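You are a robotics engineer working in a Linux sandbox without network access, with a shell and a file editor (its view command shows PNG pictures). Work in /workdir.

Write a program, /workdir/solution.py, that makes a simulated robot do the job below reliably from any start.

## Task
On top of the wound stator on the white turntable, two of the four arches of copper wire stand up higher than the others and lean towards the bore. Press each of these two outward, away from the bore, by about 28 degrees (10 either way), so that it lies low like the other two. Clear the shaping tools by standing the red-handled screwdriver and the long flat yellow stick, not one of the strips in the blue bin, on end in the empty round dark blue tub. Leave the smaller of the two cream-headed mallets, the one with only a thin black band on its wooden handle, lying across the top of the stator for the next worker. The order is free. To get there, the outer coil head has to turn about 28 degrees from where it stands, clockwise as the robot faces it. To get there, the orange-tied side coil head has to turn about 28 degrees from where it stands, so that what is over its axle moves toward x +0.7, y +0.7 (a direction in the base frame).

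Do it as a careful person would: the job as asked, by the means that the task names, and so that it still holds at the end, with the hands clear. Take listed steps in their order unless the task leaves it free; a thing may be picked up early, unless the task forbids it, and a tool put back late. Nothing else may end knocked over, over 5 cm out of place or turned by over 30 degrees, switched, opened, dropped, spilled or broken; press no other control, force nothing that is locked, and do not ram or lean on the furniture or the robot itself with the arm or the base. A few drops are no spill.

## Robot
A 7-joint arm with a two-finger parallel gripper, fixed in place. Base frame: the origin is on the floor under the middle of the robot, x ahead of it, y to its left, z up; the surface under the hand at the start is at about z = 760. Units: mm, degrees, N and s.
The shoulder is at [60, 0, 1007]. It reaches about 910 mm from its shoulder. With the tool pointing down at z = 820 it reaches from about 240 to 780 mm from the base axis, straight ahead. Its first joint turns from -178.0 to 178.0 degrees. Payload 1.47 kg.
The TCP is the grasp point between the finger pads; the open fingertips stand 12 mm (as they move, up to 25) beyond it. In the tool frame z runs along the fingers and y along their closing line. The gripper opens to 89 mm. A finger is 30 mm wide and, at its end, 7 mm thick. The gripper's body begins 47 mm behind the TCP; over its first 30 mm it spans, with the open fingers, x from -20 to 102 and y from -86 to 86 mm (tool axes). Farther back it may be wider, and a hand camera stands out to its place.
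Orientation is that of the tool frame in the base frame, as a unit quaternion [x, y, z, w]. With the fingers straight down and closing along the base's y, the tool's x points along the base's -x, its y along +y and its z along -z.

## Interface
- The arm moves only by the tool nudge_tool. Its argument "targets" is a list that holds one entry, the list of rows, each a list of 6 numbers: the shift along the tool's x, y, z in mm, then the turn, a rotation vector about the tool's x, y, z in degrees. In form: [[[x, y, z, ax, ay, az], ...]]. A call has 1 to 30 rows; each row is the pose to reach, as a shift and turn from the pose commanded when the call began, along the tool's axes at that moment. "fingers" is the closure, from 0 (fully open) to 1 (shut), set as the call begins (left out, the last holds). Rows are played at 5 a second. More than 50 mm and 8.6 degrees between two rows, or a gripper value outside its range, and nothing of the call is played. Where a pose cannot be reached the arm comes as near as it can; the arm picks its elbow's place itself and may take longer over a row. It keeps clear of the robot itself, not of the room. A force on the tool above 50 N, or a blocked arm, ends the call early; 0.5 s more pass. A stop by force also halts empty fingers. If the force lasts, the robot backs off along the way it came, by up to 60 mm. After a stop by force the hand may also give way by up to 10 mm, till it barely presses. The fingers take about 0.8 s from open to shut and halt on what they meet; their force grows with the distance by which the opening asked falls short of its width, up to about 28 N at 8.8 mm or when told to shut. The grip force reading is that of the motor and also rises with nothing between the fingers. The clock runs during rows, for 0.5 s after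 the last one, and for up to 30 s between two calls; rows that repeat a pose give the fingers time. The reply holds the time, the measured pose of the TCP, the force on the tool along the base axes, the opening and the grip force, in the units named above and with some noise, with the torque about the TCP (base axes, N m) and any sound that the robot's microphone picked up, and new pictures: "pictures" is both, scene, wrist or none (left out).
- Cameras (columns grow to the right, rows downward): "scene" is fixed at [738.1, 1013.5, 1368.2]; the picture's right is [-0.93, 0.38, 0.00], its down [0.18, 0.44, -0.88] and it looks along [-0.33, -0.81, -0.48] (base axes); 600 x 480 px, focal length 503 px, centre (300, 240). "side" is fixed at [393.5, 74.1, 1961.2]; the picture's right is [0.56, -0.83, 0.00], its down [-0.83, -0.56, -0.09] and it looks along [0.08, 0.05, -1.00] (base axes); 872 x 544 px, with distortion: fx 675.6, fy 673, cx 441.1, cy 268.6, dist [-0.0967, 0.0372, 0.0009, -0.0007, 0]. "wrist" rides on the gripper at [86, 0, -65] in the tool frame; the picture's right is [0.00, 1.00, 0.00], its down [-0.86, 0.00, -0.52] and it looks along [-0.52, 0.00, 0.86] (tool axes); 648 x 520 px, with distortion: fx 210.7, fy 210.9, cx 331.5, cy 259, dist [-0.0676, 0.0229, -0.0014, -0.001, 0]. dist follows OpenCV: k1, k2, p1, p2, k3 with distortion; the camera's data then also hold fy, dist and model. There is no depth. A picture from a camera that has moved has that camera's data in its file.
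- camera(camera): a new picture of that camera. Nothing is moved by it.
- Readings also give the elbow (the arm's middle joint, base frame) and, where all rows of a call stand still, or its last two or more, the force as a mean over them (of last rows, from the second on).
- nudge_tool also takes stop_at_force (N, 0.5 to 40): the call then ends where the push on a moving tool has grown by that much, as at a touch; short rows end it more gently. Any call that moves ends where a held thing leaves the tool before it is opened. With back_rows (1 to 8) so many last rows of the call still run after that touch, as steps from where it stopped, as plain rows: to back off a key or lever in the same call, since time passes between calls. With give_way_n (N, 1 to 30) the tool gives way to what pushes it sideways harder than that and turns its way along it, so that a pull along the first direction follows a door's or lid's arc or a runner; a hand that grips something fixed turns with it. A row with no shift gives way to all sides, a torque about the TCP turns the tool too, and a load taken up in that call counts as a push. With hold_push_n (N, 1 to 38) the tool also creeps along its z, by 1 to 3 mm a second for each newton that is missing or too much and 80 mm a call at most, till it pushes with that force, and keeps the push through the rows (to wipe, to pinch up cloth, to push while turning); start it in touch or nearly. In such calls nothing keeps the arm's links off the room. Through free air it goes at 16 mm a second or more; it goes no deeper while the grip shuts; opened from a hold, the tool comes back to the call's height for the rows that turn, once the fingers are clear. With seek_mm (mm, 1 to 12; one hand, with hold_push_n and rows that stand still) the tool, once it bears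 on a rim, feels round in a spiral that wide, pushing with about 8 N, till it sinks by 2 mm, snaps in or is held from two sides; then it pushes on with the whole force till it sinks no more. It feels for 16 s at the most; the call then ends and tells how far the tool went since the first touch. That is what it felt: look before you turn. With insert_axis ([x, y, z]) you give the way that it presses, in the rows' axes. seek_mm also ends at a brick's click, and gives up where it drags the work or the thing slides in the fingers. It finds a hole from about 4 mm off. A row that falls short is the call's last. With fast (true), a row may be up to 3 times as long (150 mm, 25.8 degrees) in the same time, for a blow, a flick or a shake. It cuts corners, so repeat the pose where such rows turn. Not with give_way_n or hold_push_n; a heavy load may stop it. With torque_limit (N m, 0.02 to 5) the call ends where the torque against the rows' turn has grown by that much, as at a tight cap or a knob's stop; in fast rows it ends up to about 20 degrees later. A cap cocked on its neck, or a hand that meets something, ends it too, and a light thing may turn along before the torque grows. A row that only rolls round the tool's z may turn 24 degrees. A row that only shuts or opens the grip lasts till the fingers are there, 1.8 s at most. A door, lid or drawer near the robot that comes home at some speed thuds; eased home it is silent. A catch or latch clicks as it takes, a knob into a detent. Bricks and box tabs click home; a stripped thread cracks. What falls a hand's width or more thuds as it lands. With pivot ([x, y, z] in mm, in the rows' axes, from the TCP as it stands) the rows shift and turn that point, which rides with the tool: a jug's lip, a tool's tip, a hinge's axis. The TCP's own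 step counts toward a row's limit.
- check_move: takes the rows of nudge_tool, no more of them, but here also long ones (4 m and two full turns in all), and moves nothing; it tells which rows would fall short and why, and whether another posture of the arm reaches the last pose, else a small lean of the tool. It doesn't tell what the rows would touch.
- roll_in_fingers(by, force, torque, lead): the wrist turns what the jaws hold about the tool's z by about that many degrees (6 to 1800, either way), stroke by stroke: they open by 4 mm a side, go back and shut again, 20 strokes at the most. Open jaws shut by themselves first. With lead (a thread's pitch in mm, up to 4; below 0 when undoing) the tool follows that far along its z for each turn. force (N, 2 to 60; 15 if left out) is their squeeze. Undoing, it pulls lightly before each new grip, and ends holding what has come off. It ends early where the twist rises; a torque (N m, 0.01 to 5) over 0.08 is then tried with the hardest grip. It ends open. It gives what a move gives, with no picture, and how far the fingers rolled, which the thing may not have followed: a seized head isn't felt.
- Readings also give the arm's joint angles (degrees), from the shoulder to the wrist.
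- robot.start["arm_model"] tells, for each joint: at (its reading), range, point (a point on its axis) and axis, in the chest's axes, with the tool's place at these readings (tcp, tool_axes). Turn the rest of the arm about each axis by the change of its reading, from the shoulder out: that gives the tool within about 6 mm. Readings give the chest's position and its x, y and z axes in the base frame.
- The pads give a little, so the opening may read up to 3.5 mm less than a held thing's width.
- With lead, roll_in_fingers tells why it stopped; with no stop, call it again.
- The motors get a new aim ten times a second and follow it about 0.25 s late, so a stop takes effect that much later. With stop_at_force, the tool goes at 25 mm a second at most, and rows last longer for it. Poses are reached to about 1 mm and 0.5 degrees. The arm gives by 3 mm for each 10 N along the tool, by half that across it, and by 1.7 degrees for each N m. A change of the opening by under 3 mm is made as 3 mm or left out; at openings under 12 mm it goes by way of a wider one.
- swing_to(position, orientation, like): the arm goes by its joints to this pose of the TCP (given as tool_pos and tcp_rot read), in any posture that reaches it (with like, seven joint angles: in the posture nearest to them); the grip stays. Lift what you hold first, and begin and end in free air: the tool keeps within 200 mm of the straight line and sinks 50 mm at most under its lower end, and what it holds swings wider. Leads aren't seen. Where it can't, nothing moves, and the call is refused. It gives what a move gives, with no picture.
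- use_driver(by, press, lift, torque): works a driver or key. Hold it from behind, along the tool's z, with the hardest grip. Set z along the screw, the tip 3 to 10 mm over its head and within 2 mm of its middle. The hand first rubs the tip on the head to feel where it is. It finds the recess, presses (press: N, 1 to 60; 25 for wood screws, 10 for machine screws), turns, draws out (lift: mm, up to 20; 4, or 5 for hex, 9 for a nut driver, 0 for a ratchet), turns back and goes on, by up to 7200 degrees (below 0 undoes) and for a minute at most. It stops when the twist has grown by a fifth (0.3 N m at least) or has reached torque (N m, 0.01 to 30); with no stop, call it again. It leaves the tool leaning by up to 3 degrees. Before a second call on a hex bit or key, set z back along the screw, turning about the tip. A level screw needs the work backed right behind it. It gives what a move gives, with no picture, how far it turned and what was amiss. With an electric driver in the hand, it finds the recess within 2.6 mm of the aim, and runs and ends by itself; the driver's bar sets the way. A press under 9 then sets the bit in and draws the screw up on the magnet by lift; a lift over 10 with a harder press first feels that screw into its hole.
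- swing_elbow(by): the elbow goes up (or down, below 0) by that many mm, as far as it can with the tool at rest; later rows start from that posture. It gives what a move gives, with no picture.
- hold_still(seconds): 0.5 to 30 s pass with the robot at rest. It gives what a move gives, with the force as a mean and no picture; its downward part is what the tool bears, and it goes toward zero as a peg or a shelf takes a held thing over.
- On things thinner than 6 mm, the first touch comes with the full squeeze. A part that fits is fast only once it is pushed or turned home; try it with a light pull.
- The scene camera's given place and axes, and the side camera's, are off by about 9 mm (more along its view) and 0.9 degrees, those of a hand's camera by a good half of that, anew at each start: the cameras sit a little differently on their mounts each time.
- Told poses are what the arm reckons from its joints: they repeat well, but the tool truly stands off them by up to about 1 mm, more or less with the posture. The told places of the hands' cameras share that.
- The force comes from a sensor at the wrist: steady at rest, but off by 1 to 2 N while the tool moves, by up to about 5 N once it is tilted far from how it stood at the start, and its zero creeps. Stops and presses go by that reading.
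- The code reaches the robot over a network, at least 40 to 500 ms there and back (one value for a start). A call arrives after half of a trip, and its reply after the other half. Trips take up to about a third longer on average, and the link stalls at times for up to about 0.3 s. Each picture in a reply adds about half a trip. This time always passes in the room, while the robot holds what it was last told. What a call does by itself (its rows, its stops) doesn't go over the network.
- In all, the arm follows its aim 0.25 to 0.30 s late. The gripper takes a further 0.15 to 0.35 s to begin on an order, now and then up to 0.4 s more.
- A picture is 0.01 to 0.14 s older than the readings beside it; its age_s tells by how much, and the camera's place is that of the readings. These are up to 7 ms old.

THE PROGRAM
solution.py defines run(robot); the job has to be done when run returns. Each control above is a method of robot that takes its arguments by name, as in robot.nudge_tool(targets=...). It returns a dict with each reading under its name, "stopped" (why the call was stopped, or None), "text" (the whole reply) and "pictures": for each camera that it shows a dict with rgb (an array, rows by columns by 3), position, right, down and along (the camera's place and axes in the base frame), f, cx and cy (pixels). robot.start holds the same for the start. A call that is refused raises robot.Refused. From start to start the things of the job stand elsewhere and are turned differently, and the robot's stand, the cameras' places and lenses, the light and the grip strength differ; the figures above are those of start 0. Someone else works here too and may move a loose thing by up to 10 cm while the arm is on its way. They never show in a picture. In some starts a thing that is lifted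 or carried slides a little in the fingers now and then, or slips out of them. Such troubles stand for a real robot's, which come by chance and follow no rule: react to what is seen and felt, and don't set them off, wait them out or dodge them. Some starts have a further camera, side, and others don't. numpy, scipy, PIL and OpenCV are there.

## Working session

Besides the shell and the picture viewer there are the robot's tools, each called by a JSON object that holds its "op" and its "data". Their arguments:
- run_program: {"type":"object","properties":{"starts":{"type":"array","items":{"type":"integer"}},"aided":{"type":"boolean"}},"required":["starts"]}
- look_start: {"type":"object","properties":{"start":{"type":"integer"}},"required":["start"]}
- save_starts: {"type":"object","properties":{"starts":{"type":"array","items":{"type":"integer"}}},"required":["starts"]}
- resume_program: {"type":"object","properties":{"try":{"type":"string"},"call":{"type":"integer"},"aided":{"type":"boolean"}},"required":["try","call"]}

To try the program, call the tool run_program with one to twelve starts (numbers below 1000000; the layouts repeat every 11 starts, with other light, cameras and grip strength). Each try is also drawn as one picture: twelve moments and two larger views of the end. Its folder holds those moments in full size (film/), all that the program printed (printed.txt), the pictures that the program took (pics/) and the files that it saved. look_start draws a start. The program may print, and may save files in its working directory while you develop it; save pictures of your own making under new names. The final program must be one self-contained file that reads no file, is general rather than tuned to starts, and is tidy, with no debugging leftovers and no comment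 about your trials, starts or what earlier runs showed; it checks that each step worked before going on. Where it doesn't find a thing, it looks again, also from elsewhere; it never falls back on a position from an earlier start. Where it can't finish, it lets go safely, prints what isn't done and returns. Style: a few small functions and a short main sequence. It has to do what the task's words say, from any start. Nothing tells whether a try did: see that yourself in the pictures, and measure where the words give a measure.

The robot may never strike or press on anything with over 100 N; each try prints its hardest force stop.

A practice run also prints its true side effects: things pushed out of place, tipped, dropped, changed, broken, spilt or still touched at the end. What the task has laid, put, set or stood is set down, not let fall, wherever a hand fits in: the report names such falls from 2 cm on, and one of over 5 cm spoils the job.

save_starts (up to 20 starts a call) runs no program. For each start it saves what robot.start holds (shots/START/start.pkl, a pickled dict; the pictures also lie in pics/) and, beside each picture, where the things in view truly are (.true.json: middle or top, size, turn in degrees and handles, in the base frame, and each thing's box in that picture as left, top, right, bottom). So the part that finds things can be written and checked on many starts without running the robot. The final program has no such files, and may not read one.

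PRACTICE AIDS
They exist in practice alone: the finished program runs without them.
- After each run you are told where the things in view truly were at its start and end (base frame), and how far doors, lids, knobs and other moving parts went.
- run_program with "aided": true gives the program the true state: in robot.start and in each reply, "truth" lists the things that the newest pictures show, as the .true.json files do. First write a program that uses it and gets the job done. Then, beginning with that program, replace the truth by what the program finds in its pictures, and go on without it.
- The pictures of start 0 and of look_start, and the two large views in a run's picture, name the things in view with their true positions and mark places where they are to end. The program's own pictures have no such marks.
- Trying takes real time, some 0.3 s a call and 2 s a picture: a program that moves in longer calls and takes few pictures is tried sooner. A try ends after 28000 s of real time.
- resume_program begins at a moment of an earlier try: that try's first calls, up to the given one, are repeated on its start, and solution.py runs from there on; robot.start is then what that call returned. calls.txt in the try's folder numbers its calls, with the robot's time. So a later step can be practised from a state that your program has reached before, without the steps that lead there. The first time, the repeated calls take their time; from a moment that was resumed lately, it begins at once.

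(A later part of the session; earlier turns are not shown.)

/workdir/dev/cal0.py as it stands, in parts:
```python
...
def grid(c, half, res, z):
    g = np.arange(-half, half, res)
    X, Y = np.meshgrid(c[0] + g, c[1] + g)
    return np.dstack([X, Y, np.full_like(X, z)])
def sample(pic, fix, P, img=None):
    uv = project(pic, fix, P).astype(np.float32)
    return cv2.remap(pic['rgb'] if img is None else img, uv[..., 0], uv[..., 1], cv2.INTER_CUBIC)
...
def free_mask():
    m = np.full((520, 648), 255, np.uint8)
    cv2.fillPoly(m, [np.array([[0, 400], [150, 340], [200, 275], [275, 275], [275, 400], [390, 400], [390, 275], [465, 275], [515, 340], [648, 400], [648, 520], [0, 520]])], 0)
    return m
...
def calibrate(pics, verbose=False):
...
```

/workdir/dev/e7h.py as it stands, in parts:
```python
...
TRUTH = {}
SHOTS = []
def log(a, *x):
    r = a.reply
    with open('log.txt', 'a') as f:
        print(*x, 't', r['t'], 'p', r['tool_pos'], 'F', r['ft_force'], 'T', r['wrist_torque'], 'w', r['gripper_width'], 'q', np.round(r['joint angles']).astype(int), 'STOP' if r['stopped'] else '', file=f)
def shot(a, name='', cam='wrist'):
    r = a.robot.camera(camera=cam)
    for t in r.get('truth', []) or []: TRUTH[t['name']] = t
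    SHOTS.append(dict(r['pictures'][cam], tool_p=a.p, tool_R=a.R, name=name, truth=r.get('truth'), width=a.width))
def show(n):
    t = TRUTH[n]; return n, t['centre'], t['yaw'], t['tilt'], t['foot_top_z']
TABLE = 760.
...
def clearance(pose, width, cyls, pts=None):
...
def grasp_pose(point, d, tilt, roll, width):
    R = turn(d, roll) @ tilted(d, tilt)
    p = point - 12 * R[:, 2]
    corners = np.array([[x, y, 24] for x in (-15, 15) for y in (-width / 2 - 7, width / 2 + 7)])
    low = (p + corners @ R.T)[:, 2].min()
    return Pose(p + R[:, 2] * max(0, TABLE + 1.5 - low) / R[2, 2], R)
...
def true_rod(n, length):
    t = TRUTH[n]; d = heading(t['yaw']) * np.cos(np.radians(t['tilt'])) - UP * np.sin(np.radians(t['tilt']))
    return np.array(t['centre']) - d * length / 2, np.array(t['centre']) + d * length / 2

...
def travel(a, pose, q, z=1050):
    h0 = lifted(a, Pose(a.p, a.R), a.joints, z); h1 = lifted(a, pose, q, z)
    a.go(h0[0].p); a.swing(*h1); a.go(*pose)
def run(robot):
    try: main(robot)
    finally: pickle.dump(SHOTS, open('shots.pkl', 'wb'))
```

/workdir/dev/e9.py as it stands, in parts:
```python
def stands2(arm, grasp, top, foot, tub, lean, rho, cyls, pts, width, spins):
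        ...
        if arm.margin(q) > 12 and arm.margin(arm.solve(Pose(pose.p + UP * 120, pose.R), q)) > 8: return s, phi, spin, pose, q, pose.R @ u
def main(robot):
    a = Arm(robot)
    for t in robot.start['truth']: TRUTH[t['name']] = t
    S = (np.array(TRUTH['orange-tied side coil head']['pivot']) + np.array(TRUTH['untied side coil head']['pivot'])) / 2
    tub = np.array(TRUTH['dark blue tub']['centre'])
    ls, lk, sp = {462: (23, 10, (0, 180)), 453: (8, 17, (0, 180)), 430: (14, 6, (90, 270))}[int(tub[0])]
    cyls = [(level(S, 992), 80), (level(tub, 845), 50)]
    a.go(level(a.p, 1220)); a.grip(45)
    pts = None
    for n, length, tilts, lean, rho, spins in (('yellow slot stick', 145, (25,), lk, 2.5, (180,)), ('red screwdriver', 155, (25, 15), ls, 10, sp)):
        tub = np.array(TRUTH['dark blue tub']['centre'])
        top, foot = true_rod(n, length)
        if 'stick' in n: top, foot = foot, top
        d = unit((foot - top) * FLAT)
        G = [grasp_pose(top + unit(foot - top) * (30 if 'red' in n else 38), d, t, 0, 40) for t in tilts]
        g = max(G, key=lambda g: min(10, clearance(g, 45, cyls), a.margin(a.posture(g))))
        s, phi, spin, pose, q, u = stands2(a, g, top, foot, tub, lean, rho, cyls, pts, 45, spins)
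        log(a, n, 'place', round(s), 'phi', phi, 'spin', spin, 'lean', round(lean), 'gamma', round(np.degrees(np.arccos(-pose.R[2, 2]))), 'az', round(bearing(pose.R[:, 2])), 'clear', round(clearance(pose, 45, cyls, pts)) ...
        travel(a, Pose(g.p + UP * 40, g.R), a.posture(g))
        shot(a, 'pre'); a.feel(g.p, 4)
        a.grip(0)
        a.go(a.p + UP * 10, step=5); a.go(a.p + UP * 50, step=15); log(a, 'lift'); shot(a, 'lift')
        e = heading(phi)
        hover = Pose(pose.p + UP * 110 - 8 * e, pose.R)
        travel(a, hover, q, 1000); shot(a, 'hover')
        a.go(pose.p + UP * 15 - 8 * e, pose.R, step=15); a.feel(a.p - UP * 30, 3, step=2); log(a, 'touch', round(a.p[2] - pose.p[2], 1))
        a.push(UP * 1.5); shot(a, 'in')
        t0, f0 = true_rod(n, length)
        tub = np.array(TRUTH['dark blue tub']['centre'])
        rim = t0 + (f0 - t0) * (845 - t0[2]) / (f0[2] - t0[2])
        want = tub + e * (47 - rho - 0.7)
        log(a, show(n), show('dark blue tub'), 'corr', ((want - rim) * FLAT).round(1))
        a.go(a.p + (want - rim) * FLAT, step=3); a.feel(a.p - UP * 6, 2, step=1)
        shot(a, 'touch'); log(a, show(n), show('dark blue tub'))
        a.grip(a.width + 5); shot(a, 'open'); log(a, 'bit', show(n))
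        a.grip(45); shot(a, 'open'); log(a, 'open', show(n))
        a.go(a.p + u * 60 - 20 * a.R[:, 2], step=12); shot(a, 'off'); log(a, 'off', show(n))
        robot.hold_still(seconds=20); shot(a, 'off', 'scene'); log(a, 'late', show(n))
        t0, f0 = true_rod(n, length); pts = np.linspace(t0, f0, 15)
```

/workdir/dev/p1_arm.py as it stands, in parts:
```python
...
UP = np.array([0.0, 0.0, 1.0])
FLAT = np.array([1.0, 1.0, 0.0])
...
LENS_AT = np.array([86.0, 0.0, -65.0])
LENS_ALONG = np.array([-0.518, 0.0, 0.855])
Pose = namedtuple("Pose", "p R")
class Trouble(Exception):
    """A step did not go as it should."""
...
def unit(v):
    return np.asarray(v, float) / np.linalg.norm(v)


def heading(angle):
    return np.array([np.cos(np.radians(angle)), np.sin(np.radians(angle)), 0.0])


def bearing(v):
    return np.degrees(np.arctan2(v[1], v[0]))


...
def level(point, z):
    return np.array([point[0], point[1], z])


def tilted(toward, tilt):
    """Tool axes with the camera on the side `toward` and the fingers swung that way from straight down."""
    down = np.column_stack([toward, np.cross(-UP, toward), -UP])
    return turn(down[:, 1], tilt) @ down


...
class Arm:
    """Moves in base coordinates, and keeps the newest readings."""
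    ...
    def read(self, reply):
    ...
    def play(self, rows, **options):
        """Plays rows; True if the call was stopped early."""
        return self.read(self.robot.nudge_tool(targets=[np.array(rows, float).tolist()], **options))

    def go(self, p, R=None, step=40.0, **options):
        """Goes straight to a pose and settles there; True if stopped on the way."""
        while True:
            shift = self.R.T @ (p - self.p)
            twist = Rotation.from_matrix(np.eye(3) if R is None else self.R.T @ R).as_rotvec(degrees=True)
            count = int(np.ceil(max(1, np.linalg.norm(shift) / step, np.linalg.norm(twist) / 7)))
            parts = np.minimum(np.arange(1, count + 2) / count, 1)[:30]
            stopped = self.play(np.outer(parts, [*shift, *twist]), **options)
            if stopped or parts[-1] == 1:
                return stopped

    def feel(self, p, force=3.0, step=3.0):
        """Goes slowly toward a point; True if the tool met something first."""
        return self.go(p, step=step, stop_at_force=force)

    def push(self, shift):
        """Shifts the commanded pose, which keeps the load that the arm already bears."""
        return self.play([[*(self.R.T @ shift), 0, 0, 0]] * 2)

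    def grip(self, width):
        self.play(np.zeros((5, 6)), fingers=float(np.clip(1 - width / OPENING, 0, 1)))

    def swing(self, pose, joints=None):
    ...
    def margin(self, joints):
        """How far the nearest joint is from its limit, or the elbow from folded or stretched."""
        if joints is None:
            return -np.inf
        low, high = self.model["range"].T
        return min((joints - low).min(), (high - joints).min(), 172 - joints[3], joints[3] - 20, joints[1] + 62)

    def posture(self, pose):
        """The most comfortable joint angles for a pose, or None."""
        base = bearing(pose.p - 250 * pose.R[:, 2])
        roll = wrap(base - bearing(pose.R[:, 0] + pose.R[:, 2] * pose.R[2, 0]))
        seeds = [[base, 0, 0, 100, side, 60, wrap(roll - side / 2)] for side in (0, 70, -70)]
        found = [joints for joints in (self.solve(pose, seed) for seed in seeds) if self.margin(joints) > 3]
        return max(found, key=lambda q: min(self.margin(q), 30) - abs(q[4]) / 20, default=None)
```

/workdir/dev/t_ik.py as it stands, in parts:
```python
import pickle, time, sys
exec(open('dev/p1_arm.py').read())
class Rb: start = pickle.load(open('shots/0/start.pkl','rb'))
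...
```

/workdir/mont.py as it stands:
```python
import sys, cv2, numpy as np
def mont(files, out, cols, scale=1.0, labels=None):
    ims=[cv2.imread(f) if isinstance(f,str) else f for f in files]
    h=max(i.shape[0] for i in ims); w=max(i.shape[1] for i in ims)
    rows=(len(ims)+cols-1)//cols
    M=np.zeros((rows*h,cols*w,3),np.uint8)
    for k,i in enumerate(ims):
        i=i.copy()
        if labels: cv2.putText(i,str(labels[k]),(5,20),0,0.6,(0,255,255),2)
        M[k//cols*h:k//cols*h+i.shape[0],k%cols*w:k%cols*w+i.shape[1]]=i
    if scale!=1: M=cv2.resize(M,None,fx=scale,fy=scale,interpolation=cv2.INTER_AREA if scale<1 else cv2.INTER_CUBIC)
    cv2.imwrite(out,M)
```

View /workdir/v/a.png

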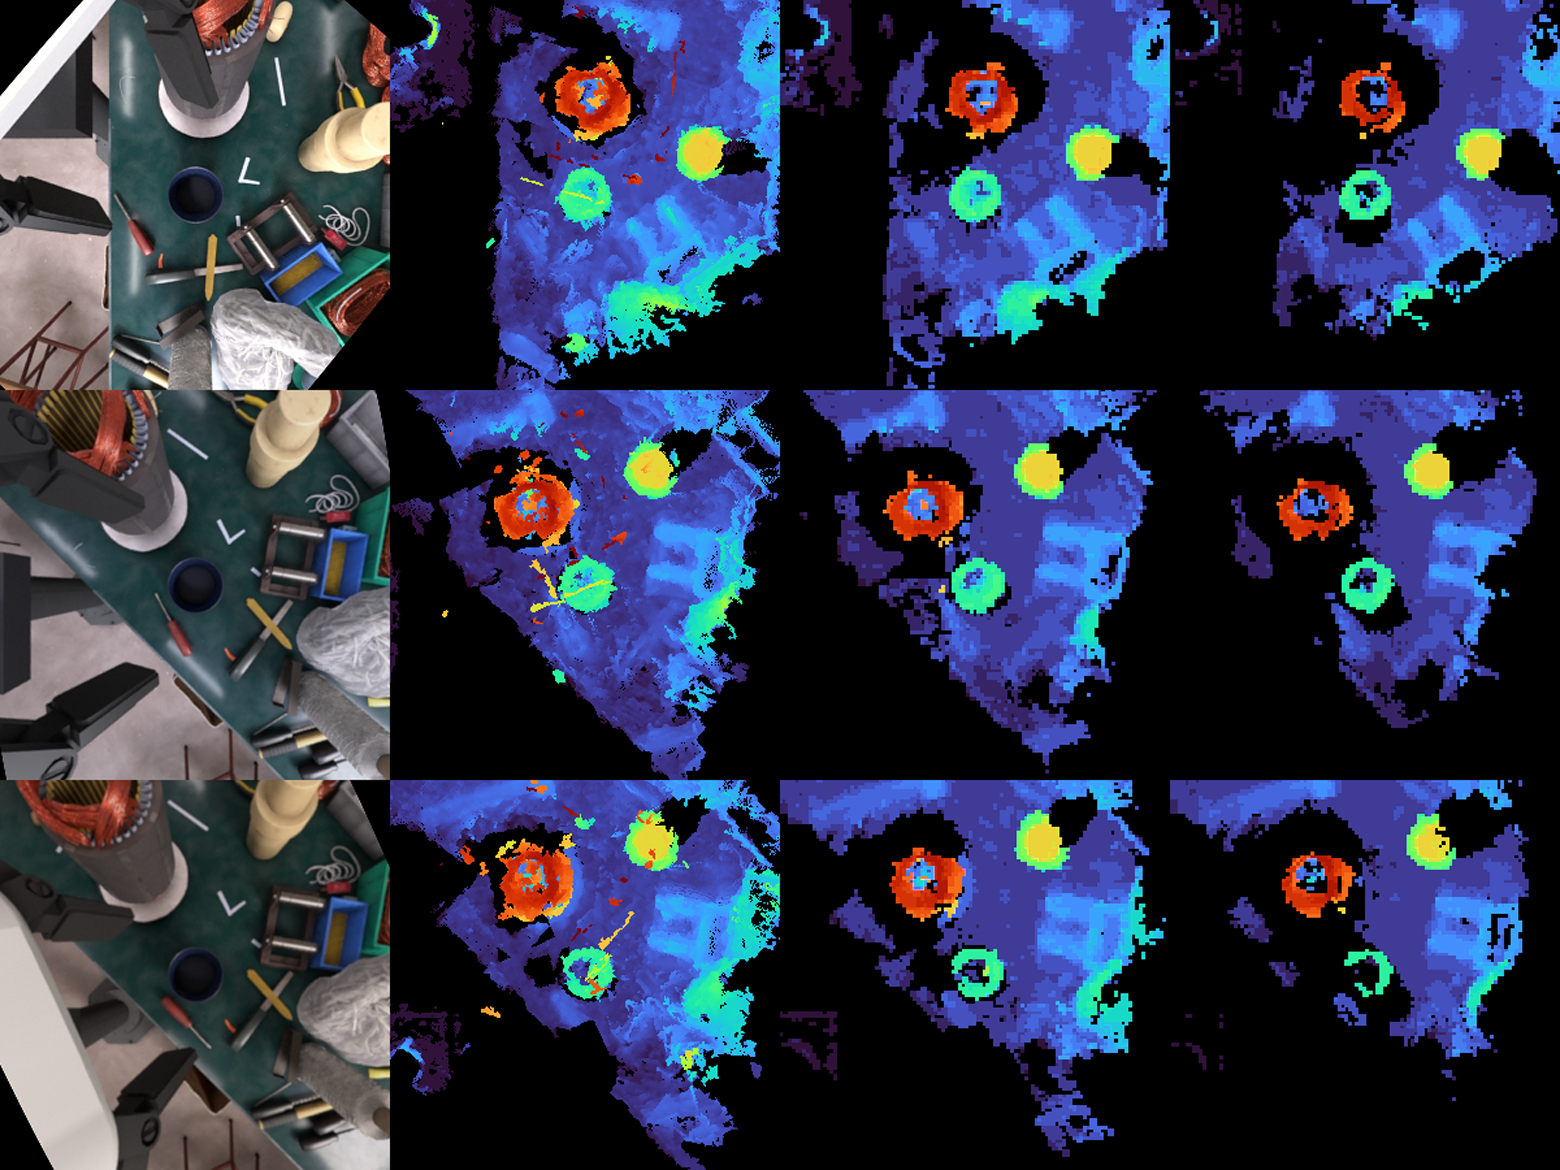

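```bash
cd /workdir; python - <<'E'
s=open('dev/p1_arm.py').read()
old=s[s.index("    def go(self"):s.index("    def feel(self")]
new='''    def go(self, p, R=None, step=40.0, **options):
        """Goes straight to a pose and settles there; True if stopped on the way."""
        for _ in range(4):
            shift = self.R.T @ (p - self.p)
            twist = Rotation.from_matrix(np.eye(3) if R is None else self.R.T @ R).as_rotvec(degrees=True)
            count = int(np.ceil(max(1, np.linalg.norm(shift) / step, np.linalg.norm(twist) / 7)))
            parts = np.minimum(np.arange(1, count + 2) / count, 1)[:30]
            stopped = self.play(np.outer(parts, [*shift, *twist]), **options)
            if stopped or parts[-1] == 1:
                return stopped
        raise Trouble("the arm does not reach its aim")

'''
open('dev/p1_arm.py','w').write(s.replace(old,new))
s=open('dev/e7h.py').read()
s=s.replace('''def run(robot):
    try: main(robot)''','''_read = Arm.read
def _guard(self, reply):
    if reply['t'] > 600: raise SystemError('watchdog')
    return _read(self, reply)
Arm.read = _guard
def view(c, dist, yaw, tilt):
    R = tilted(heading(bearing(c) + yaw), tilt)
    return Pose(np.asarray(c, float) - dist * (R @ LENS_ALONG) - R @ LENS_AT, R)
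def run(robot):
    try: main(robot)''')
open('dev/e7h.py','w').write(s)
s=open('dev/e9.py').read()
open('dev/e10.py','w').write(s[:s.index('def main')]+'''
def main(robot):
    a = Arm(robot)
    for t in robot.start['truth']: TRUTH[t['name']] = t
    SHOTS.append(dict(robot.start['pictures']['wrist'], tool_p=a.p, tool_R=a.R, name='start', truth=robot.start['truth'], width=88.8))
    S = (np.array(TRUTH['orange-tied side coil head']['pivot']) + np.array(TRUTH['untied side coil head']['pivot'])) / 2
    a.go(level(a.p, 1230))
    for k, (b, yaw) in enumerate(((-35, 15), (0, 0), (35, -15))):
        v = view(level(heading(b) * 500, TABLE), 560, yaw, 31)
        a.go(*v) if k else a.swing(v)
        shot(a, 'survey')
    for dist, yaw, tilt in ((230, -90, 11), (200, 0, 11), (200, 90, 11), (200, 0, 51), (190, 0, 31)):
        a.go(*view(level(S, 966), dist, yaw, tilt)); shot(a, 'stator')
    c = np.mean([TRUTH[n]['centre'] for n in ('dark blue tub', 'red screwdriver', 'yellow slot stick')], 0)
    e = unit(c * FLAT); f = np.cross(UP, e)
    for i, j in ((-1, -1), (1, -1), (1, 1), (-1, 1)):
        v = view(level(c + 45 * i * e + 45 * j * f, TABLE), 410, 0, 31); a.go(*v); shot(a, 'tools'); log(a, 'view', (a.p - v.p).round(1))
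    tub = np.array(TRUTH['dark blue tub']['centre'])
    butt, lean, rho, spins = {430: (1, 0, 14, range(0, 360, 30)), 362: (0, 5, 10.5, range(0, 360, 30)), 555: (1, 5, 10, range(0, 360, 30))}[int(tub[0])]
    cyls = [(level(S, 992), 80), (level(tub, 845), 50)]
    a.grip(45); n, length, pts = 'red screwdriver', 155, None
    top, foot = true_rod(n, length)
    if butt: top, foot = foot, top
    d = unit((foot - top) * FLAT)
    G = [grasp_pose(top + unit(foot - top) * (50 if butt else 35), d, t, 0, 40) for t in (20, 10, 0)]
    g = max(G, key=lambda g: min(10, clearance(g, 45, cyls), a.margin(a.posture(g))))
    s, phi, spin, pose, q, u = stands2(a, g, top, foot, tub, lean, rho, cyls, pts, 45, spins)
    log(a, n, 'gclear', round(clearance(g, 45, cyls)), 'tilt', round(np.degrees(np.arccos(-g.R[2, 2]))), 'phi', phi, 'spin', spin, 'az', round(bearing(pose.R[:, 2])), 'clear', round(clearance(pose, 45, cyls, pts)), q.round())
    for attempt in range(2):
        travel(a, Pose(g.p + UP * 40, g.R), a.posture(g))
        shot(a, 'pre'); a.feel(g.p, 4); log(a, 'down', round(a.p[2] - g.p[2], 1))
        a.grip(0); log(a, 'grip')
        a.go(a.p + UP * 10, step=5); a.go(a.p + UP * 50, step=15); log(a, 'lift'); shot(a, 'lift')
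        if a.width > 2: break
        a.grip(45)
    else: return
    e = heading(phi)
    travel(a, Pose(pose.p + UP * 110 - 8 * e, pose.R), q, 1000); shot(a, 'hover')
    if a.width < 2: return
    a.go(pose.p + UP * 15 - 8 * e, pose.R, step=15); a.feel(a.p - UP * 30, 3, step=2); log(a, 'touch', round(a.p[2] - pose.p[2], 1))
    a.push(UP * 1.5); shot(a, 'in'); log(a, show(n))
    t0, f0 = true_rod(n, length)
    rim = t0 + (f0 - t0) * (845 - t0[2]) / (f0[2] - t0[2])
    corr = (tub + e * (47 - rho - 0.7) - rim) * FLAT
    if np.linalg.norm(corr) > 15: corr = 6 * e
    a.go(a.p + corr, step=3); a.feel(a.p - UP * 6, 2, step=1)
    shot(a, 'touch'); log(a, show(n), show('dark blue tub'))
    a.grip(45); shot(a, 'open'); log(a, 'open', show(n))
    a.go(a.p - 45 * unit(a.R[:, 2] * FLAT) + UP * 20, step=12); shot(a, 'off'); log(a, 'off', show(n))
    robot.hold_still(seconds=15); shot(a, 'off'); log(a, 'late', show(n))
''')
E
cat dev/p1_arm.py dev/e7h.py dev/e10.py > solution.py
```

```text
(no output)
```

{"op": "run_program", "data": {"starts": [2,7,4], "aided": true}}

```text
start 2: the program crashed; ended at 40 s after 26 calls; force stops 0; side effects: none; picture: runs/011_start2/film.png
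truly, at the start (base frame, mm): outer coil head middle [501.0, 118.0, 971.0], turned to -28.0 degrees (shut -30.0, open 14.0); orange-tied side coil head middle [494.0, 174.0, 973.0], turned to -28.0 degrees (shut -30.0, open 14.0); red screwdriver middle [304.0, 431.0, 769.0], turned 66.0 degrees; dark blue tub middle [430.0, 360.0, 803.0], turned -90.0 degrees; yellow slot stick middle [486.0, 537.0, 769.0], turned -85.0 degrees; small nylon mallet middle [521.0, -54.0, 774.0], turned -154.0 degrees; wound stator middle [468.0, 148.0, 872.0], turned -135.0 degrees; untied side coil head middle [438.0, 118.0, 964.0], turned to -0.0 degrees (shut -30.0, open 14.0); inner coil head middle [438.0, 182.0, 964.0], turned to -0.0 degrees (shut -30.0, open 36.0); insulation paper strip middle [432.0, -49.0, 760.0], its own corners [[376.0, -33.0, 760.0], [375.0, -42.0, 760.0], [488.0, -65.0, 760.0], [490.0, -56.0, 760.0]], 100% lying open; turntable middle [470.0, 150.0, 776.0], turned to 0.0 degrees (shut 0.0, open 360.0); thread offcut middle [290.0, 127.0, 761.0]; turntable base middle [470.0, 150.0, 765.0], turned -90.0 degrees
truly, at the end (base frame, mm): outer coil head middle [501.0, 118.0, 971.0], turned to -28.0 degrees (shut -30.0, open 14.0); orange-tied side coil head middle [494.0, 174.0, 973.0], turned to -28.0 degrees (shut -30.0, open 14.0); red screwdriver middle [304.0, 431.0, 769.0], turned 66.0 degrees; dark blue tub middle [430.0, 360.0, 803.0], turned -90.0 degrees; yellow slot stick middle [486.0, 537.0, 769.0], turned -85.0 degrees; small nylon mallet middle [521.0, -54.0, 774.0], turned -154.0 degrees; wound stator middle [468.0, 148.0, 872.0], turned -135.0 degrees; inner coil head middle [438.0, 182.0, 964.0], turned to -0.0 degrees (shut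 -30.0, open 36.0); untied side coil head middle [438.0, 118.0, 964.0], turned to -0.0 degrees (shut -30.0, open 14.0); orange tie scrap middle [372.0, 527.0, 760.0], its own corners [[367.0, 543.0, 760.0], [367.0, 528.0, 760.0], [377.0, 511.0, 760.0], [376.0, 543.0, 760.0]], 100% lying open; flat file middle [449.0, 551.0, 767.0], turned -7.0 degrees; tongs arm middle [421.0, 656.0, 800.0], turned to -0.0 degrees (shut 0.0, open 17.0); paper offcut middle [550.0, 436.0, 760.0], its own corners [[547.0, 448.0, 760.0], [545.0, 424.0, 760.0], [553.0, 424.0, 760.0], [555.0, 447.0, 760.0]], 100% lying open; cradle roller middle [589.0, 487.0, 792.0], turned to -0.0 degrees (shut 0.0, open 360.0); coil tongs middle [418.0, 658.0, 773.0], turned -29.0 degrees; bent paper strip middle [572.0, 329.0, 760.0], its own corners [[551.0, 346.0, 760.0], [569.0, 289.0, 760.0], [577.0, 292.0, 760.0], [598.0, 352.0, 760.0]], 100% lying open
truly, parts that move: outer coil head turns from -30 (shut) to 14 (open) degrees: -28 at the start, -28 to -28 on the way, -28 at the end; orange-tied side coil head turns from -30 (shut) to 14 (open) degrees: -28 at the start, -28 to -28 on the way, -28 at the end; untied side coil head turns from -30 (shut) to 14 (open) degrees: -0 at the start, -0 to -0 on the way, -0 at the end; inner coil head turns from -30 (shut) to 36 (open) degrees: -0 at the start, -0 to -0 on the way, -0 at the end; turntable turns from 0 (shut) to 360 (open) degrees: 0 at the start, 0 to 0 on the way, 0 at the end; cradle roller turns from 0 (shut) to 360 (open) degrees: -0 at the start, -0 to -0 on the way, -0 at the end; cradle roller turns from 0 (shut) to 360 (open) degrees: -0 at the start, -0 to -0 on the way, -0 at the end; cradle roller turns from 0 (shut) to 360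 (open) degrees: -0 at the start, -0 to -0 on the way, -0 at the end
  r = _umath_linalg.det(a, signature=signature)
Traceback (most recent call last):
  File "solution.py", line 223, in run
    try: main(robot)
         ~~~~^^^^^^^
  File "solution.py", line 268, in main
    travel(a, Pose(g.p + UP * 40, g.R), a.posture(g))
    ~~~~~~^^^^^^^^^^^^^^^^^^^^^^^^^^^^^^^^^^^^^^^^^^^
  File "solution.py", line 212, in travel
    h0 = lifted(a, Pose(a.p, a.R), a.joints, z); h1 = lifted(a, pose, q, z)
                                                      ~~~~~~^^^^^^^^^^^^^^^
  File "solution.py", line 209, in lifted
    j = a.solve(high, q)
  File "solution.py", line 131, in solve
    error = np.r_[(pose.p - now.p) / 300, Rotation.from_matrix(pose.R @ now.R.T).as_rotvec()]
                                          ~~~~~~~~~~~~~~~~~~~~^^^^^^^^^^^^^^^^^^
  File "scipy/spatial/transform/_rotation.pyx", line 1159, in scipy.spatial.transform._rotation.Rotation.from_matrix
numpy.linalg.LinAlgError: SVD did not converge

start 7: the program crashed; ended at 54 s after 37 calls; force stops 0; side effects: red screwdriver is still touched; picture: runs/011_start7/film.png
truly, at the start (base frame, mm): outer coil head middle [451.0, 68.0, 971.0], turned to -28.0 degrees (shut -30.0, open 14.0); orange-tied side coil head middle [444.0, 124.0, 973.0], turned to -28.0 degrees (shut -30.0, open 14.0); red screwdriver middle [245.0, 263.0, 769.0], turned -69.0 degrees; dark blue tub middle [362.0, 326.0, 803.0], turned -11.0 degrees; yellow slot stick middle [436.0, 487.0, 769.0], turned -85.0 degrees; small nylon mallet middle [471.0, -104.0, 774.0], turned -154.0 degrees; wound stator middle [418.0, 98.0, 872.0], turned -135.0 degrees; inner coil head middle [388.0, 132.0, 964.0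], turned to -0.0 degrees (shut -30.0, open 36.0); untied side coil head middle [388.0, 68.0, 964.0], turned to -0.0 degrees (shut -30.0, open 14.0); orange tie scrap middle [322.0, 477.0, 760.0], its own corners [[317.0, 493.0, 760.0], [317.0, 478.0, 760.0], [327.0, 462.0, 760.0], [326.0, 493.0, 760.0]], 100% lying open; flat file middle [399.0, 501.0, 767.0], turned -7.0 degrees
truly, at the end (base frame, mm): outer coil head middle [451.0, 68.0, 971.0], turned to -28.0 degrees (shut -30.0, open 14.0); orange-tied side coil head middle [444.0, 124.0, 973.0], turned to -28.0 degrees (shut -30.0, open 14.0); red screwdriver middle [245.0, 263.0, 980.0], turned -69.0 degrees; dark blue tub middle [362.0, 326.0, 803.0], turned -11.0 degrees; yellow slot stick middle [436.0, 487.0, 769.0], turned -85.0 degrees; small nylon mallet middle [471.0, -104.0, 774.0], turned -154.0 degrees; wound stator middle [418.0, 98.0, 872.0], turned -135.0 degrees; inner coil head middle [388.0, 132.0, 964.0], turned to -0.0 degrees (shut -30.0, open 36.0); untied side coil head middle [388.0, 68.0, 964.0], turned to -0.0 degrees (shut -30.0, open 14.0); orange tie scrap middle [322.0, 477.0, 760.0], its own corners [[317.0, 493.0, 760.0], [317.0, 478.0, 760.0], [327.0, 462.0, 760.0], [326.0, 493.0, 760.0]], 100% lying open; flat file middle [399.0, 501.0, 767.0], turned -7.0 degrees; thread offcut middle [240.0, 77.0, 761.0]; turntable middle [420.0, 100.0, 776.0], turned to 0.0 degrees (shut 0.0, open 360.0); turntable base middle [420.0, 100.0, 765.0], turned -90.0 degrees; paper offcut middle [500.0, 386.0, 760.0], its own corners [[497.0, 398.0, 760.0], [495.0, 374.0, 760.0], [503.0, 374.0, 760.0], [505.0, 397.0, 760.0]], 100% lying open; bent paper strip middle [522.0, 279.0, 760.0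], its own corners [[501.0, 296.0, 760.0], [519.0, 239.0, 760.0], [527.0, 242.0, 760.0], [548.0, 302.0, 760.0]], 100% lying open
truly, parts that move: outer coil head turns from -30 (shut) to 14 (open) degrees: -28 at the start, -28 to -28 on the way, -28 at the end; orange-tied side coil head turns from -30 (shut) to 14 (open) degrees: -28 at the start, -28 to -28 on the way, -28 at the end; inner coil head turns from -30 (shut) to 36 (open) degrees: -0 at the start, -0 to -0 on the way, -0 at the end; untied side coil head turns from -30 (shut) to 14 (open) degrees: -0 at the start, -0 to -0 on the way, -0 at the end; turntable turns from 0 (shut) to 360 (open) degrees: 0 at the start, 0 to 0 on the way, 0 at the end; cradle roller turns from 0 (shut) to 360 (open) degrees: -0 at the start, -0 to -0 on the way, -0 at the end; cradle roller turns from 0 (shut) to 360 (open) degrees: -0 at the start, -0 to -0 on the way, -0 at the end; tongs arm turns from 0 (shut) to 17 (open) degrees: -0 at the start, -0 to -0 on the way, -0 at the end
Traceback (most recent call last):
  File "solution.py", line 223, in run
    try: main(robot)
         ~~~~^^^^^^^
  File "solution.py", line 276, in main
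    travel(a, Pose(pose.p + UP * 110 - 8 * e, pose.R), q, 1000); shot(a, 'hover')
    ~~~~~~^^^^^^^^^^^^^^^^^^^^^^^^^^^^^^^^^^^^^^^^^^^^^^^^^^^^^
  File "solution.py", line 213, in travel
    a.go(h0[0].p); a.swing(*h1); a.go(*pose)
                   ~~~~~~~^^^^^
  File "solution.py", line 111, in swing
    if self.read(self.robot.swing_to(position=pose.p.tolist(), orientation=quaternion.tolist(),
                 ~~~~~~~~~~~~~~~~~~~^^^^^^^^^^^^^^^^^^^^^^^^^^^^^^^^^^^^^^^^^^^^^^^^^^^^^^^^^^^
Refused: it found no way there; nothing moved

start 4: the program crashed; ended at 53 s after 37 calls; force stops 0; side effects: red screwdriver is still touched; picture: runs/011_start4/film.png
truly, at the start (base frame, mm): outer coil head middle [438.0, -412.0, 971.0], turned to -28.0 degrees (shut -30.0, open 14.0); orange-tied side coil head middle [473.0, -367.0, 973.0], turned to -28.0 degrees (shut -30.0, open 14.0); red screwdriver middle [482.0, -84.0, 769.0], turned -134.0 degrees; dark blue tub middle [555.0, -214.0, 803.0], turned 148.0 degrees; yellow slot stick middle [724.0, -105.0, 769.0], turned -130.0 degrees; small nylon mallet middle [330.0, -548.0, 774.0], turned 161.0 degrees; wound stator middle [435.0, -368.0, 872.0], turned -180.0 degrees; inner coil head middle [438.0, -323.0, 964.0], turned to -0.0 degrees (shut -30.0, open 36.0); untied side coil head middle [393.0, -368.0, 964.0], turned to -0.0 degrees (shut -30.0, open 14.0)
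truly, at the end (base frame, mm): outer coil head middle [438.0, -412.0, 971.0], turned to -28.0 degrees (shut -30.0, open 14.0); orange-tied side coil head middle [473.0, -367.0, 973.0], turned to -28.0 degrees (shut -30.0, open 14.0); red screwdriver middle [481.0, -85.0, 979.0], turned -134.0 degrees; dark blue tub middle [555.0, -214.0, 803.0], turned 148.0 degrees; yellow slot stick middle [724.0, -105.0, 769.0], turned -130.0 degrees; small nylon mallet middle [330.0, -548.0, 774.0], turned 161.0 degrees; wound stator middle [435.0, -368.0, 872.0], turned -180.0 degrees; inner coil head middle [438.0, -323.0, 964.0], turned to -0.0 degrees (shut -30.0, open 36.0); untied side coil head middle [393.0, -368.0, 964.0], turned to -0.0 degrees (shut -30.0, open 14.0); orange tie scrap middle [636.0, -31.0, 760.0], its own corners [[644.0, -16.0, 760.0], [633.0, -28.0, 760.0], [628.0, -46.0, 760.0], [650.0, -23.0, 760.0]], 100% lying open; thread offcut middle [295.0, -257.0, 761.0]; flat file middle [707.0, -69.0, 767.0], turned -52.0 degrees; turntable middle [438.0, -368.0, 776.0], turned to 0.0 degrees (shut 0.0, open 360.0); turntable base middle [438.0, -368.0, 765.0], turned -135.0 degrees; paper offcut middle [697.0, -222.0, 760.0], its own corners [[704.0, -211.0, 760.0], [686.0, -226.0, 760.0], [691.0, -233.0, 760.0], [709.0, -217.0, 760.0]], 100% lying open; bent paper strip middle [637.0, -313.0, 760.0], its own corners [[634.0, -286.0, 760.0], [607.0, -339.0, 760.0], [615.0, -343.0, 760.0], [672.0, -316.0, 760.0]], 100% lying open
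truly, parts that move: outer coil head turns from -30 (shut) to 14 (open) degrees: -28 at the start, -28 to -28 on the way, -28 at the end; orange-tied side coil head turns from -30 (shut) to 14 (open) degrees: -28 at the start, -28 to -28 on the way, -28 at the end; inner coil head turns from -30 (shut) to 36 (open) degrees: -0 at the start, -0 to -0 on the way, -0 at the end; untied side coil head turns from -30 (shut) to 14 (open) degrees: -0 at the start, -0 to -0 on the way, -0 at the end; turntable turns from 0 (shut) to 360 (open) degrees: 0 at the start, 0 to 0 on the way, 0 at the end; cradle roller turns from 0 (shut) to 360 (open) degrees: -0 at the start, -0 to -0 on the way, -0 at the end; cradle roller turns from 0 (shut) to 360 (open) degrees: -0 at the start, -0 to -0 on the way, -0 at the end; tongs arm turns from 0 (shut) to 17 (open) degrees: -0 at the start, -0 to -0 on the way, -0 at the end
Traceback (most recent call last):
  File "solution.py", line 223, in run
    try: main(robot)
         ~~~~^^^^^^^
  File "solution.py", line 276, in main
    travel(a, Pose(pose.p + UP * 110 - 8 * e, pose.R), q, 1000); shot(a, 'hover')
    ~~~~~~^^^^^^^^^^^^^^^^^^^^^^^^^^^^^^^^^^^^^^^^^^^^^^^^^^^^^
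  File "solution.py", line 213, in travel
    a.go(h0[0].p); a.swing(*h1); a.go(*pose)
                   ~~~~~~~^^^^^
  File "solution.py", line 111, in swing
    if self.read(self.robot.swing_to(position=pose.p.tolist(), orientation=quaternion.tolist(),
                 ~~~~~~~~~~~~~~~~~~~^^^^^^^^^^^^^^^^^^^^^^^^^^^^^^^^^^^^^^^^^^^^^^^^^^^^^^^^^^^
Refused: it found no way there; nothing moved
```

```bash
cd /workdir; for s in 2 7 4; do echo == $s; sed -e 's/ T \[[^]]*\]//' -e 's/\.0\b//g' -e 's/ q \[[^]]*\]//' runs/011_start$s/log.txt | cut -c1-200; done
```

```text
== 2
view [-0.9  0.6 -0.3] t 31.9 p [380, 353.4, 1069.6] F [-0.3, 0, -0.3] w 88.9 
view [ 1.3 -0.6  0.5] t 33.7 p [443.4, 418.1, 1070.4] F [0.3, 0.1, 0.3] w 88.9 
view [-0.7  0.4 -0.3] t 35.5 p [379.1, 476.4, 1069.6] F [0, 0.3, 0] w 88.9 
view [-0.3  0.6 -0.3] t 37.3 p [319, 410, 1069.6] F [0, -0.1, -0.2] w 88.9 
red screwdriver gclear 32 tilt 20 phi 210 spin 180 az 30 clear 23 [  55.   -2.    0.  157. -148.   50.  -13.] t 40.1 p [319.1, 409.9, 1069.7] F [0.1, 0, 0.2] w 44.8 
== 7
view [ 0.   0.4 -0.1] t 28.2 p [319.1, 270.4, 1069.8] F [-0.7, 1.2, 0.2] w 88.9 
view [ 0.2 -0.4 -0.6] t 29.9 p [382.3, 333.8, 1069.3] F [-0.8, 0.9, 0.2] w 88.9 
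view [-1.   0.3 -0.2] t 31.5 p [321.1, 392.7, 1069.7] F [-1, 0.6, 0.5] w 88.9 
view [ 0.8 -0.1  0.5] t 33.1 p [260.7, 327.2, 1070.4] F [-1, 0.6, 0.3] w 88.9 
red screwdriver gclear 25 tilt 20 phi 30 spin 0 az 30 clear 22 [  51.   -7.    0.  152. -142.   32.  -23.] t 35.6 p [260.9, 327.4, 1070.2] F [-1.1, 0.8, -0.2] w 45.2 
down -0.3 t 46.7 p [227.4, 308.8, 788.9] F [0.9, 0.9, -0.3] w 45.2 
grip t 48.9 p [227.4, 308.9, 789] F [1.1, 0.9, -0.2] w 23.8 
lift t 52 p [226.9, 309.2, 849.6] F [1.2, 0.7, -1.3] w 23.8 
== 4
view [-0.2  0.5  0.8] t 30.5 p [495.9, -156, 1070.7] F [0.6, -0.2, -0.3] w 88.9 
view [ 0.  -0.7  0. ] t 32 p [583.8, -177.7, 1069.9] F [0.7, -0.4, -0.2] w 88.9 
view [-0.2  1.2 -0.7] t 33.6 p [602.4, -93.3, 1069.2] F [0.6, -0.4, 0.1] w 88.9 
view [-0.6 -0.7  0.1] t 35.1 p [514.2, -75.6, 1070] F [0.7, -0.5, 0.1] w 88.9 
red screwdriver gclear 22 tilt 20 phi 345 spin 0 az -15 clear 21 [-25.  11.   0. 136. 163.  34.  10.] t 37.5 p [514.4, -75.6, 1069.9] F [0.6, -0.5, 0.1] w 45.2 
down 1.1 t 46.1 p [458.5, -109.3, 790.3] F [-0.1, -1.3, 0.4] w 45.2 
grip t 48.5 p [458.4, -109.3, 790.3] F [-0.3, -1.1, 0.3] w 6.5 
lift t 51.4 p [457.9, -109.4, 850] F [-0.5, -1.3, -0.3] w 6.5 
```

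```bash
cd /workdir; cat > dev/t_col.py <<'E'
import sys; sys.path.insert(0,'dev'); sys.path.insert(0,'.')
from cal0 import *
from mont import mont
import json, glob
def head(a): return np.array([np.cos(np.radians(a)), np.sin(np.radians(a)), 0])
ims=[]
for f in ['runs/003_start1','runs/003_start3','runs/003_start6','runs/011_start2','runs/011_start7','runs/011_start4']:
    S = pickle.load(open(f + '/shots.pkl', 'rb'))
    fix = calibrate(S[:13]); np.save(f+'/fix.npy', fix)
    T = {t['name']: t for s in S[:13] for t in s['truth']}; c = np.array(T['dark blue tub']['centre'])
    c2 = np.mean([T[n]['centre'] for n in ('dark blue tub', 'red screwdriver', 'yellow slot stick')], 0)
    ims.append(sample(S[11], fix, grid(c2, 220, 0.9, 768))[..., ::-1])
    out=[]
    def col(n, along, z, pic):
        t=T[n]; P=np.array(t['centre'])+np.outer(along,head(t['yaw'])); P[:,2]=z
        return np.median(sample(pic, fix, P[None])[0],0).astype(int).tolist()
    g=sample(S[11], fix, grid(c2, 220, 3, 768)).reshape(-1,3)
    print('red',col('red screwdriver',np.arange(-60,-10,3),778,S[11]),'stick',col('yellow slot stick',np.arange(-50,50,5),770,S[11]),'wood',col('small nylon mallet',np.arange(-50,80,5),778,S[1]),'cream',col('small nylon mallet',np.arange(-135,-120,2),795,S[1]),'table',np.median(g,0))
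mont(ims,'v/a.png',3)
E
python dev/t_col.py
```

```text
n 2930 med 0.2 fix [ 0.54 -3.13  4.97 -0.13 -0.77  0.04] sd [0.2  0.21 0.31 0.02 0.02 0.01] table 765.2
red [174, 82, 78] stick [196, 153, 66] wood [180, 134, 95] cream [254, 232, 189] table [46. 69. 70.]
n 2528 med 0.22 fix [ 2.51 -3.21 12.29 -0.32 -0.31 -0.03] sd [0.26 0.23 0.41 0.02 0.02 0.02] table 762.9
red [130, 59, 59] stick [155, 124, 58] wood [134, 99, 73] cream [201, 178, 145] table [37. 54. 57.]
n 2668 med 0.22 fix [-4.39  2.65 -5.68  0.68  0.73  0.45] sd [0.21 0.24 0.4  0.03 0.02 0.01] table 762.1
red [119, 50, 44] stick [133, 97, 39] wood [105, 73, 50] cream [175, 146, 109] table [29. 42. 40.]
n 4327 med 0.19 fix [-0.06  4.39  0.77 -0.38 -0.54  0.15] sd [0.21 0.22 0.33 0.02 0.02 0.01] table 762.3
red [140, 60, 56] stick [135, 107, 48] wood [130, 100, 74] cream [251, 236, 189] table [36. 58. 57.]
n 3910 med 0.2 fix [ 3.79  3.5   7.59  0.26 -0.06 -0.05] sd [0.22 0.24 0.34 0.03 0.02 0.01] table 762.9
red [139, 59, 59] stick [143, 107, 47] wood [123, 87, 62] cream [193, 166, 133] table [35. 52. 55.]
n 4386 med 0.17 fix [-4.91  4.85 -3.26  0.09 -0.28  0.13] sd [0.19 0.2  0.33 0.02 0.02 0.01] table 762.9
red [125, 56, 54] stick [139, 108, 50] wood [92, 67, 47] cream [189, 169, 138] table [34. 55. 57.]
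```

View /workdir/v/a.png

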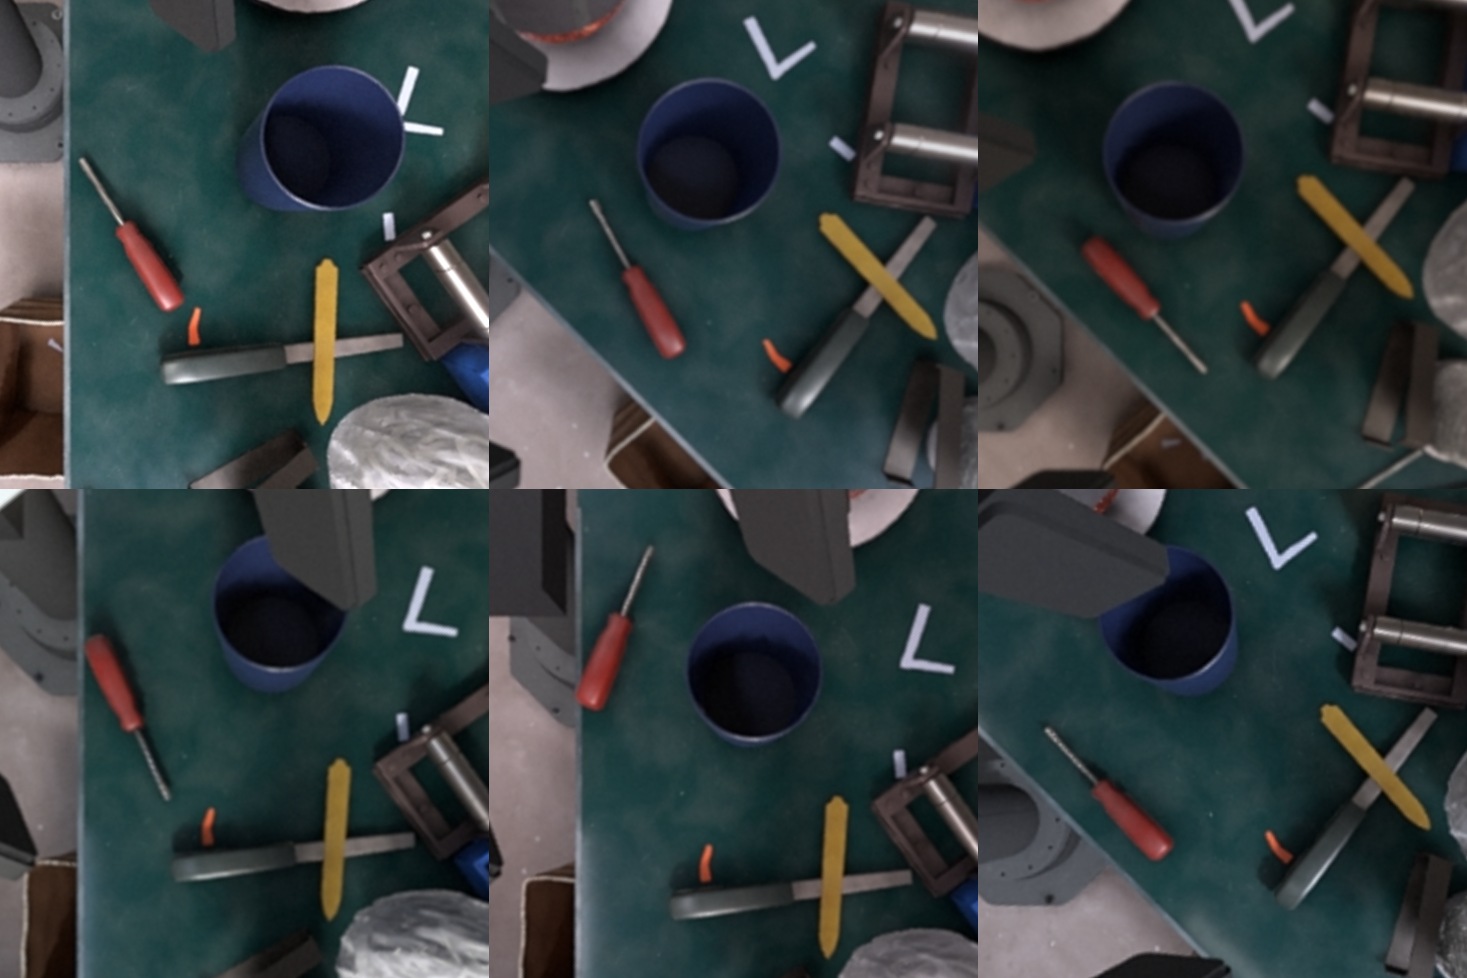

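```bash
cd /workdir; cat > dev/t_arch.py <<'E'
import sys; sys.path.insert(0,'dev'); sys.path.insert(0,'.')
from cal0 import *
from mont import mont
import importlib
def stereo(A, B, fix, f=210):
    ca, cb = pose(A, fix)[0], pose(B, fix)[0]
    base = np.linalg.norm(cb - ca); e1 = (cb - ca) / base
    e2 = np.cross([0, 0, -1.], e1); e2 /= np.linalg.norm(e2); e3 = np.cross(e1, e2)
    u, v = np.meshgrid(np.arange(-420, 300.), np.arange(-260, 260.))
    d = (u[..., None] * e1 + v[..., None] * e2) / f + e3
    ims = [(255 * (sample(p, fix, c + d) / 255.) ** 0.6).astype(np.uint8) for p, c in ((A, ca), (B, cb))]
    free = [sample(p, fix, c + d, free_mask()) > 250 for p, c in ((A, ca), (B, cb))]
    disp = cv2.StereoSGBM_create(8, 176, 5, 600, 4800, 1, 31, 15, 120, 1).compute(*ims) / 16
    rows, cols = np.nonzero((disp > 8) & free[0])
    ok = free[1][rows, (cols - disp[rows, cols]).astype(int)]
    rows, cols = rows[ok], cols[ok]
    return ca + d[rows, cols] * (f * base / disp[rows, cols])[:, None]
ims = []
for f in ['runs/003_start1','runs/003_start3','runs/003_start6','runs/011_start2','runs/011_start7','runs/011_start4']:
    S = pickle.load(open(f + '/shots.pkl', 'rb')); fix = np.load(f + '/fix.npy')
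    T = {t['name']: t for s in S[:13] for t in s['truth']}
    c = (np.array(T['orange-tied side coil head']['pivot']) + np.array(T['untied side coil head']['pivot'])) / 2
    C = [stereo(S[i], S[j], fix) for i, j in itertools.combinations(range(4, 9), 2)]
    Hs = []
    for P in C:
        H = np.full((100, 100), np.nan)
        ij = np.floor((P[:, :2] - c[:2]) / 2 + 50).astype(int); ok = ((ij >= 0) & (ij < 100)).all(1) & (P[:, 2] < 1015) & (P[:, 2] > 900)
        np.fmax.at(H, (ij[ok, 1], ij[ok, 0]), P[ok, 2]); Hs.append(H)
    Hs = np.array(Hs); H = np.where((~np.isnan(Hs)).sum(0) >= 3, np.nanmedian(Hs, 0), 900)
    np.save(f + '/H2.npy', H)
    h = cv2.resize(cv2.applyColorMap(((H - 930) * 255 / 70).clip(0, 255).astype(np.uint8), cv2.COLORMAP_TURBO), None, fx=4, fy=4, interpolation=0)
    o = sample(S[8], fix, grid(c, 100, 0.5, 965))[..., ::-1].copy()
    for im in (h, o):
        cv2.circle(im, (200, 200), 3, (255, 255, 255), -1); cv2.circle(im, (200, 200), 160, (255, 255, 255), 1)
        for n in ('orange-tied side coil head', 'outer coil head'):
            e = np.array(T[n]['pivot']) - c; e = e[:2] / np.linalg.norm(e[:2]); cv2.line(im, (200, 200), tuple((200 + e * 60).astype(int)), (255, 255, 255) if n[1] == 'u' else (0, 128, 255), 2)
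    ims += [o, h]
mont(ims, 'v/a.png', 4)
S = pickle.load(open('shots/0/start.pkl', 'rb')); m = S['arm_model']
for k in ('at', 'range', 'point', 'axis', 'tcp'): print(k, np.round(np.array(m[k]), 1).tolist())
E
python dev/t_arch.py 2>&1 | grep -v -i -e warn -e nanmedian
```

```text
at [50.3, -9.1, 1.1, 84.2, 0.1, 104.8, -128.5]
range [[-175.0, 175.0], [-116.0, 118.0], [-175.0, 175.0], [-3.0, 181.0], [-175.0, 175.0], [-95.0, 178.0], [-175.0, 175.0]]
point [[60.0, 0.0, 0.0], [60.0, 0.0, 0.0], [30.5, -35.5, 289.3], [62.8, 5.0, 297.6], [256.8, 248.5, 460.1], [256.8, 248.5, 460.1], [304.3, 307.9, 363.2]]
axis [[0.0, 0.0, 1.0], [-0.8, 0.6, 0.0], [-0.1, -0.1, 1.0], [-0.8, 0.6, -0.0], [0.6, 0.8, 0.3], [-0.8, 0.6, -0.0], [0.0, 0.0, -1.0]]
tcp [304.5, 307.9, 213.4]
```

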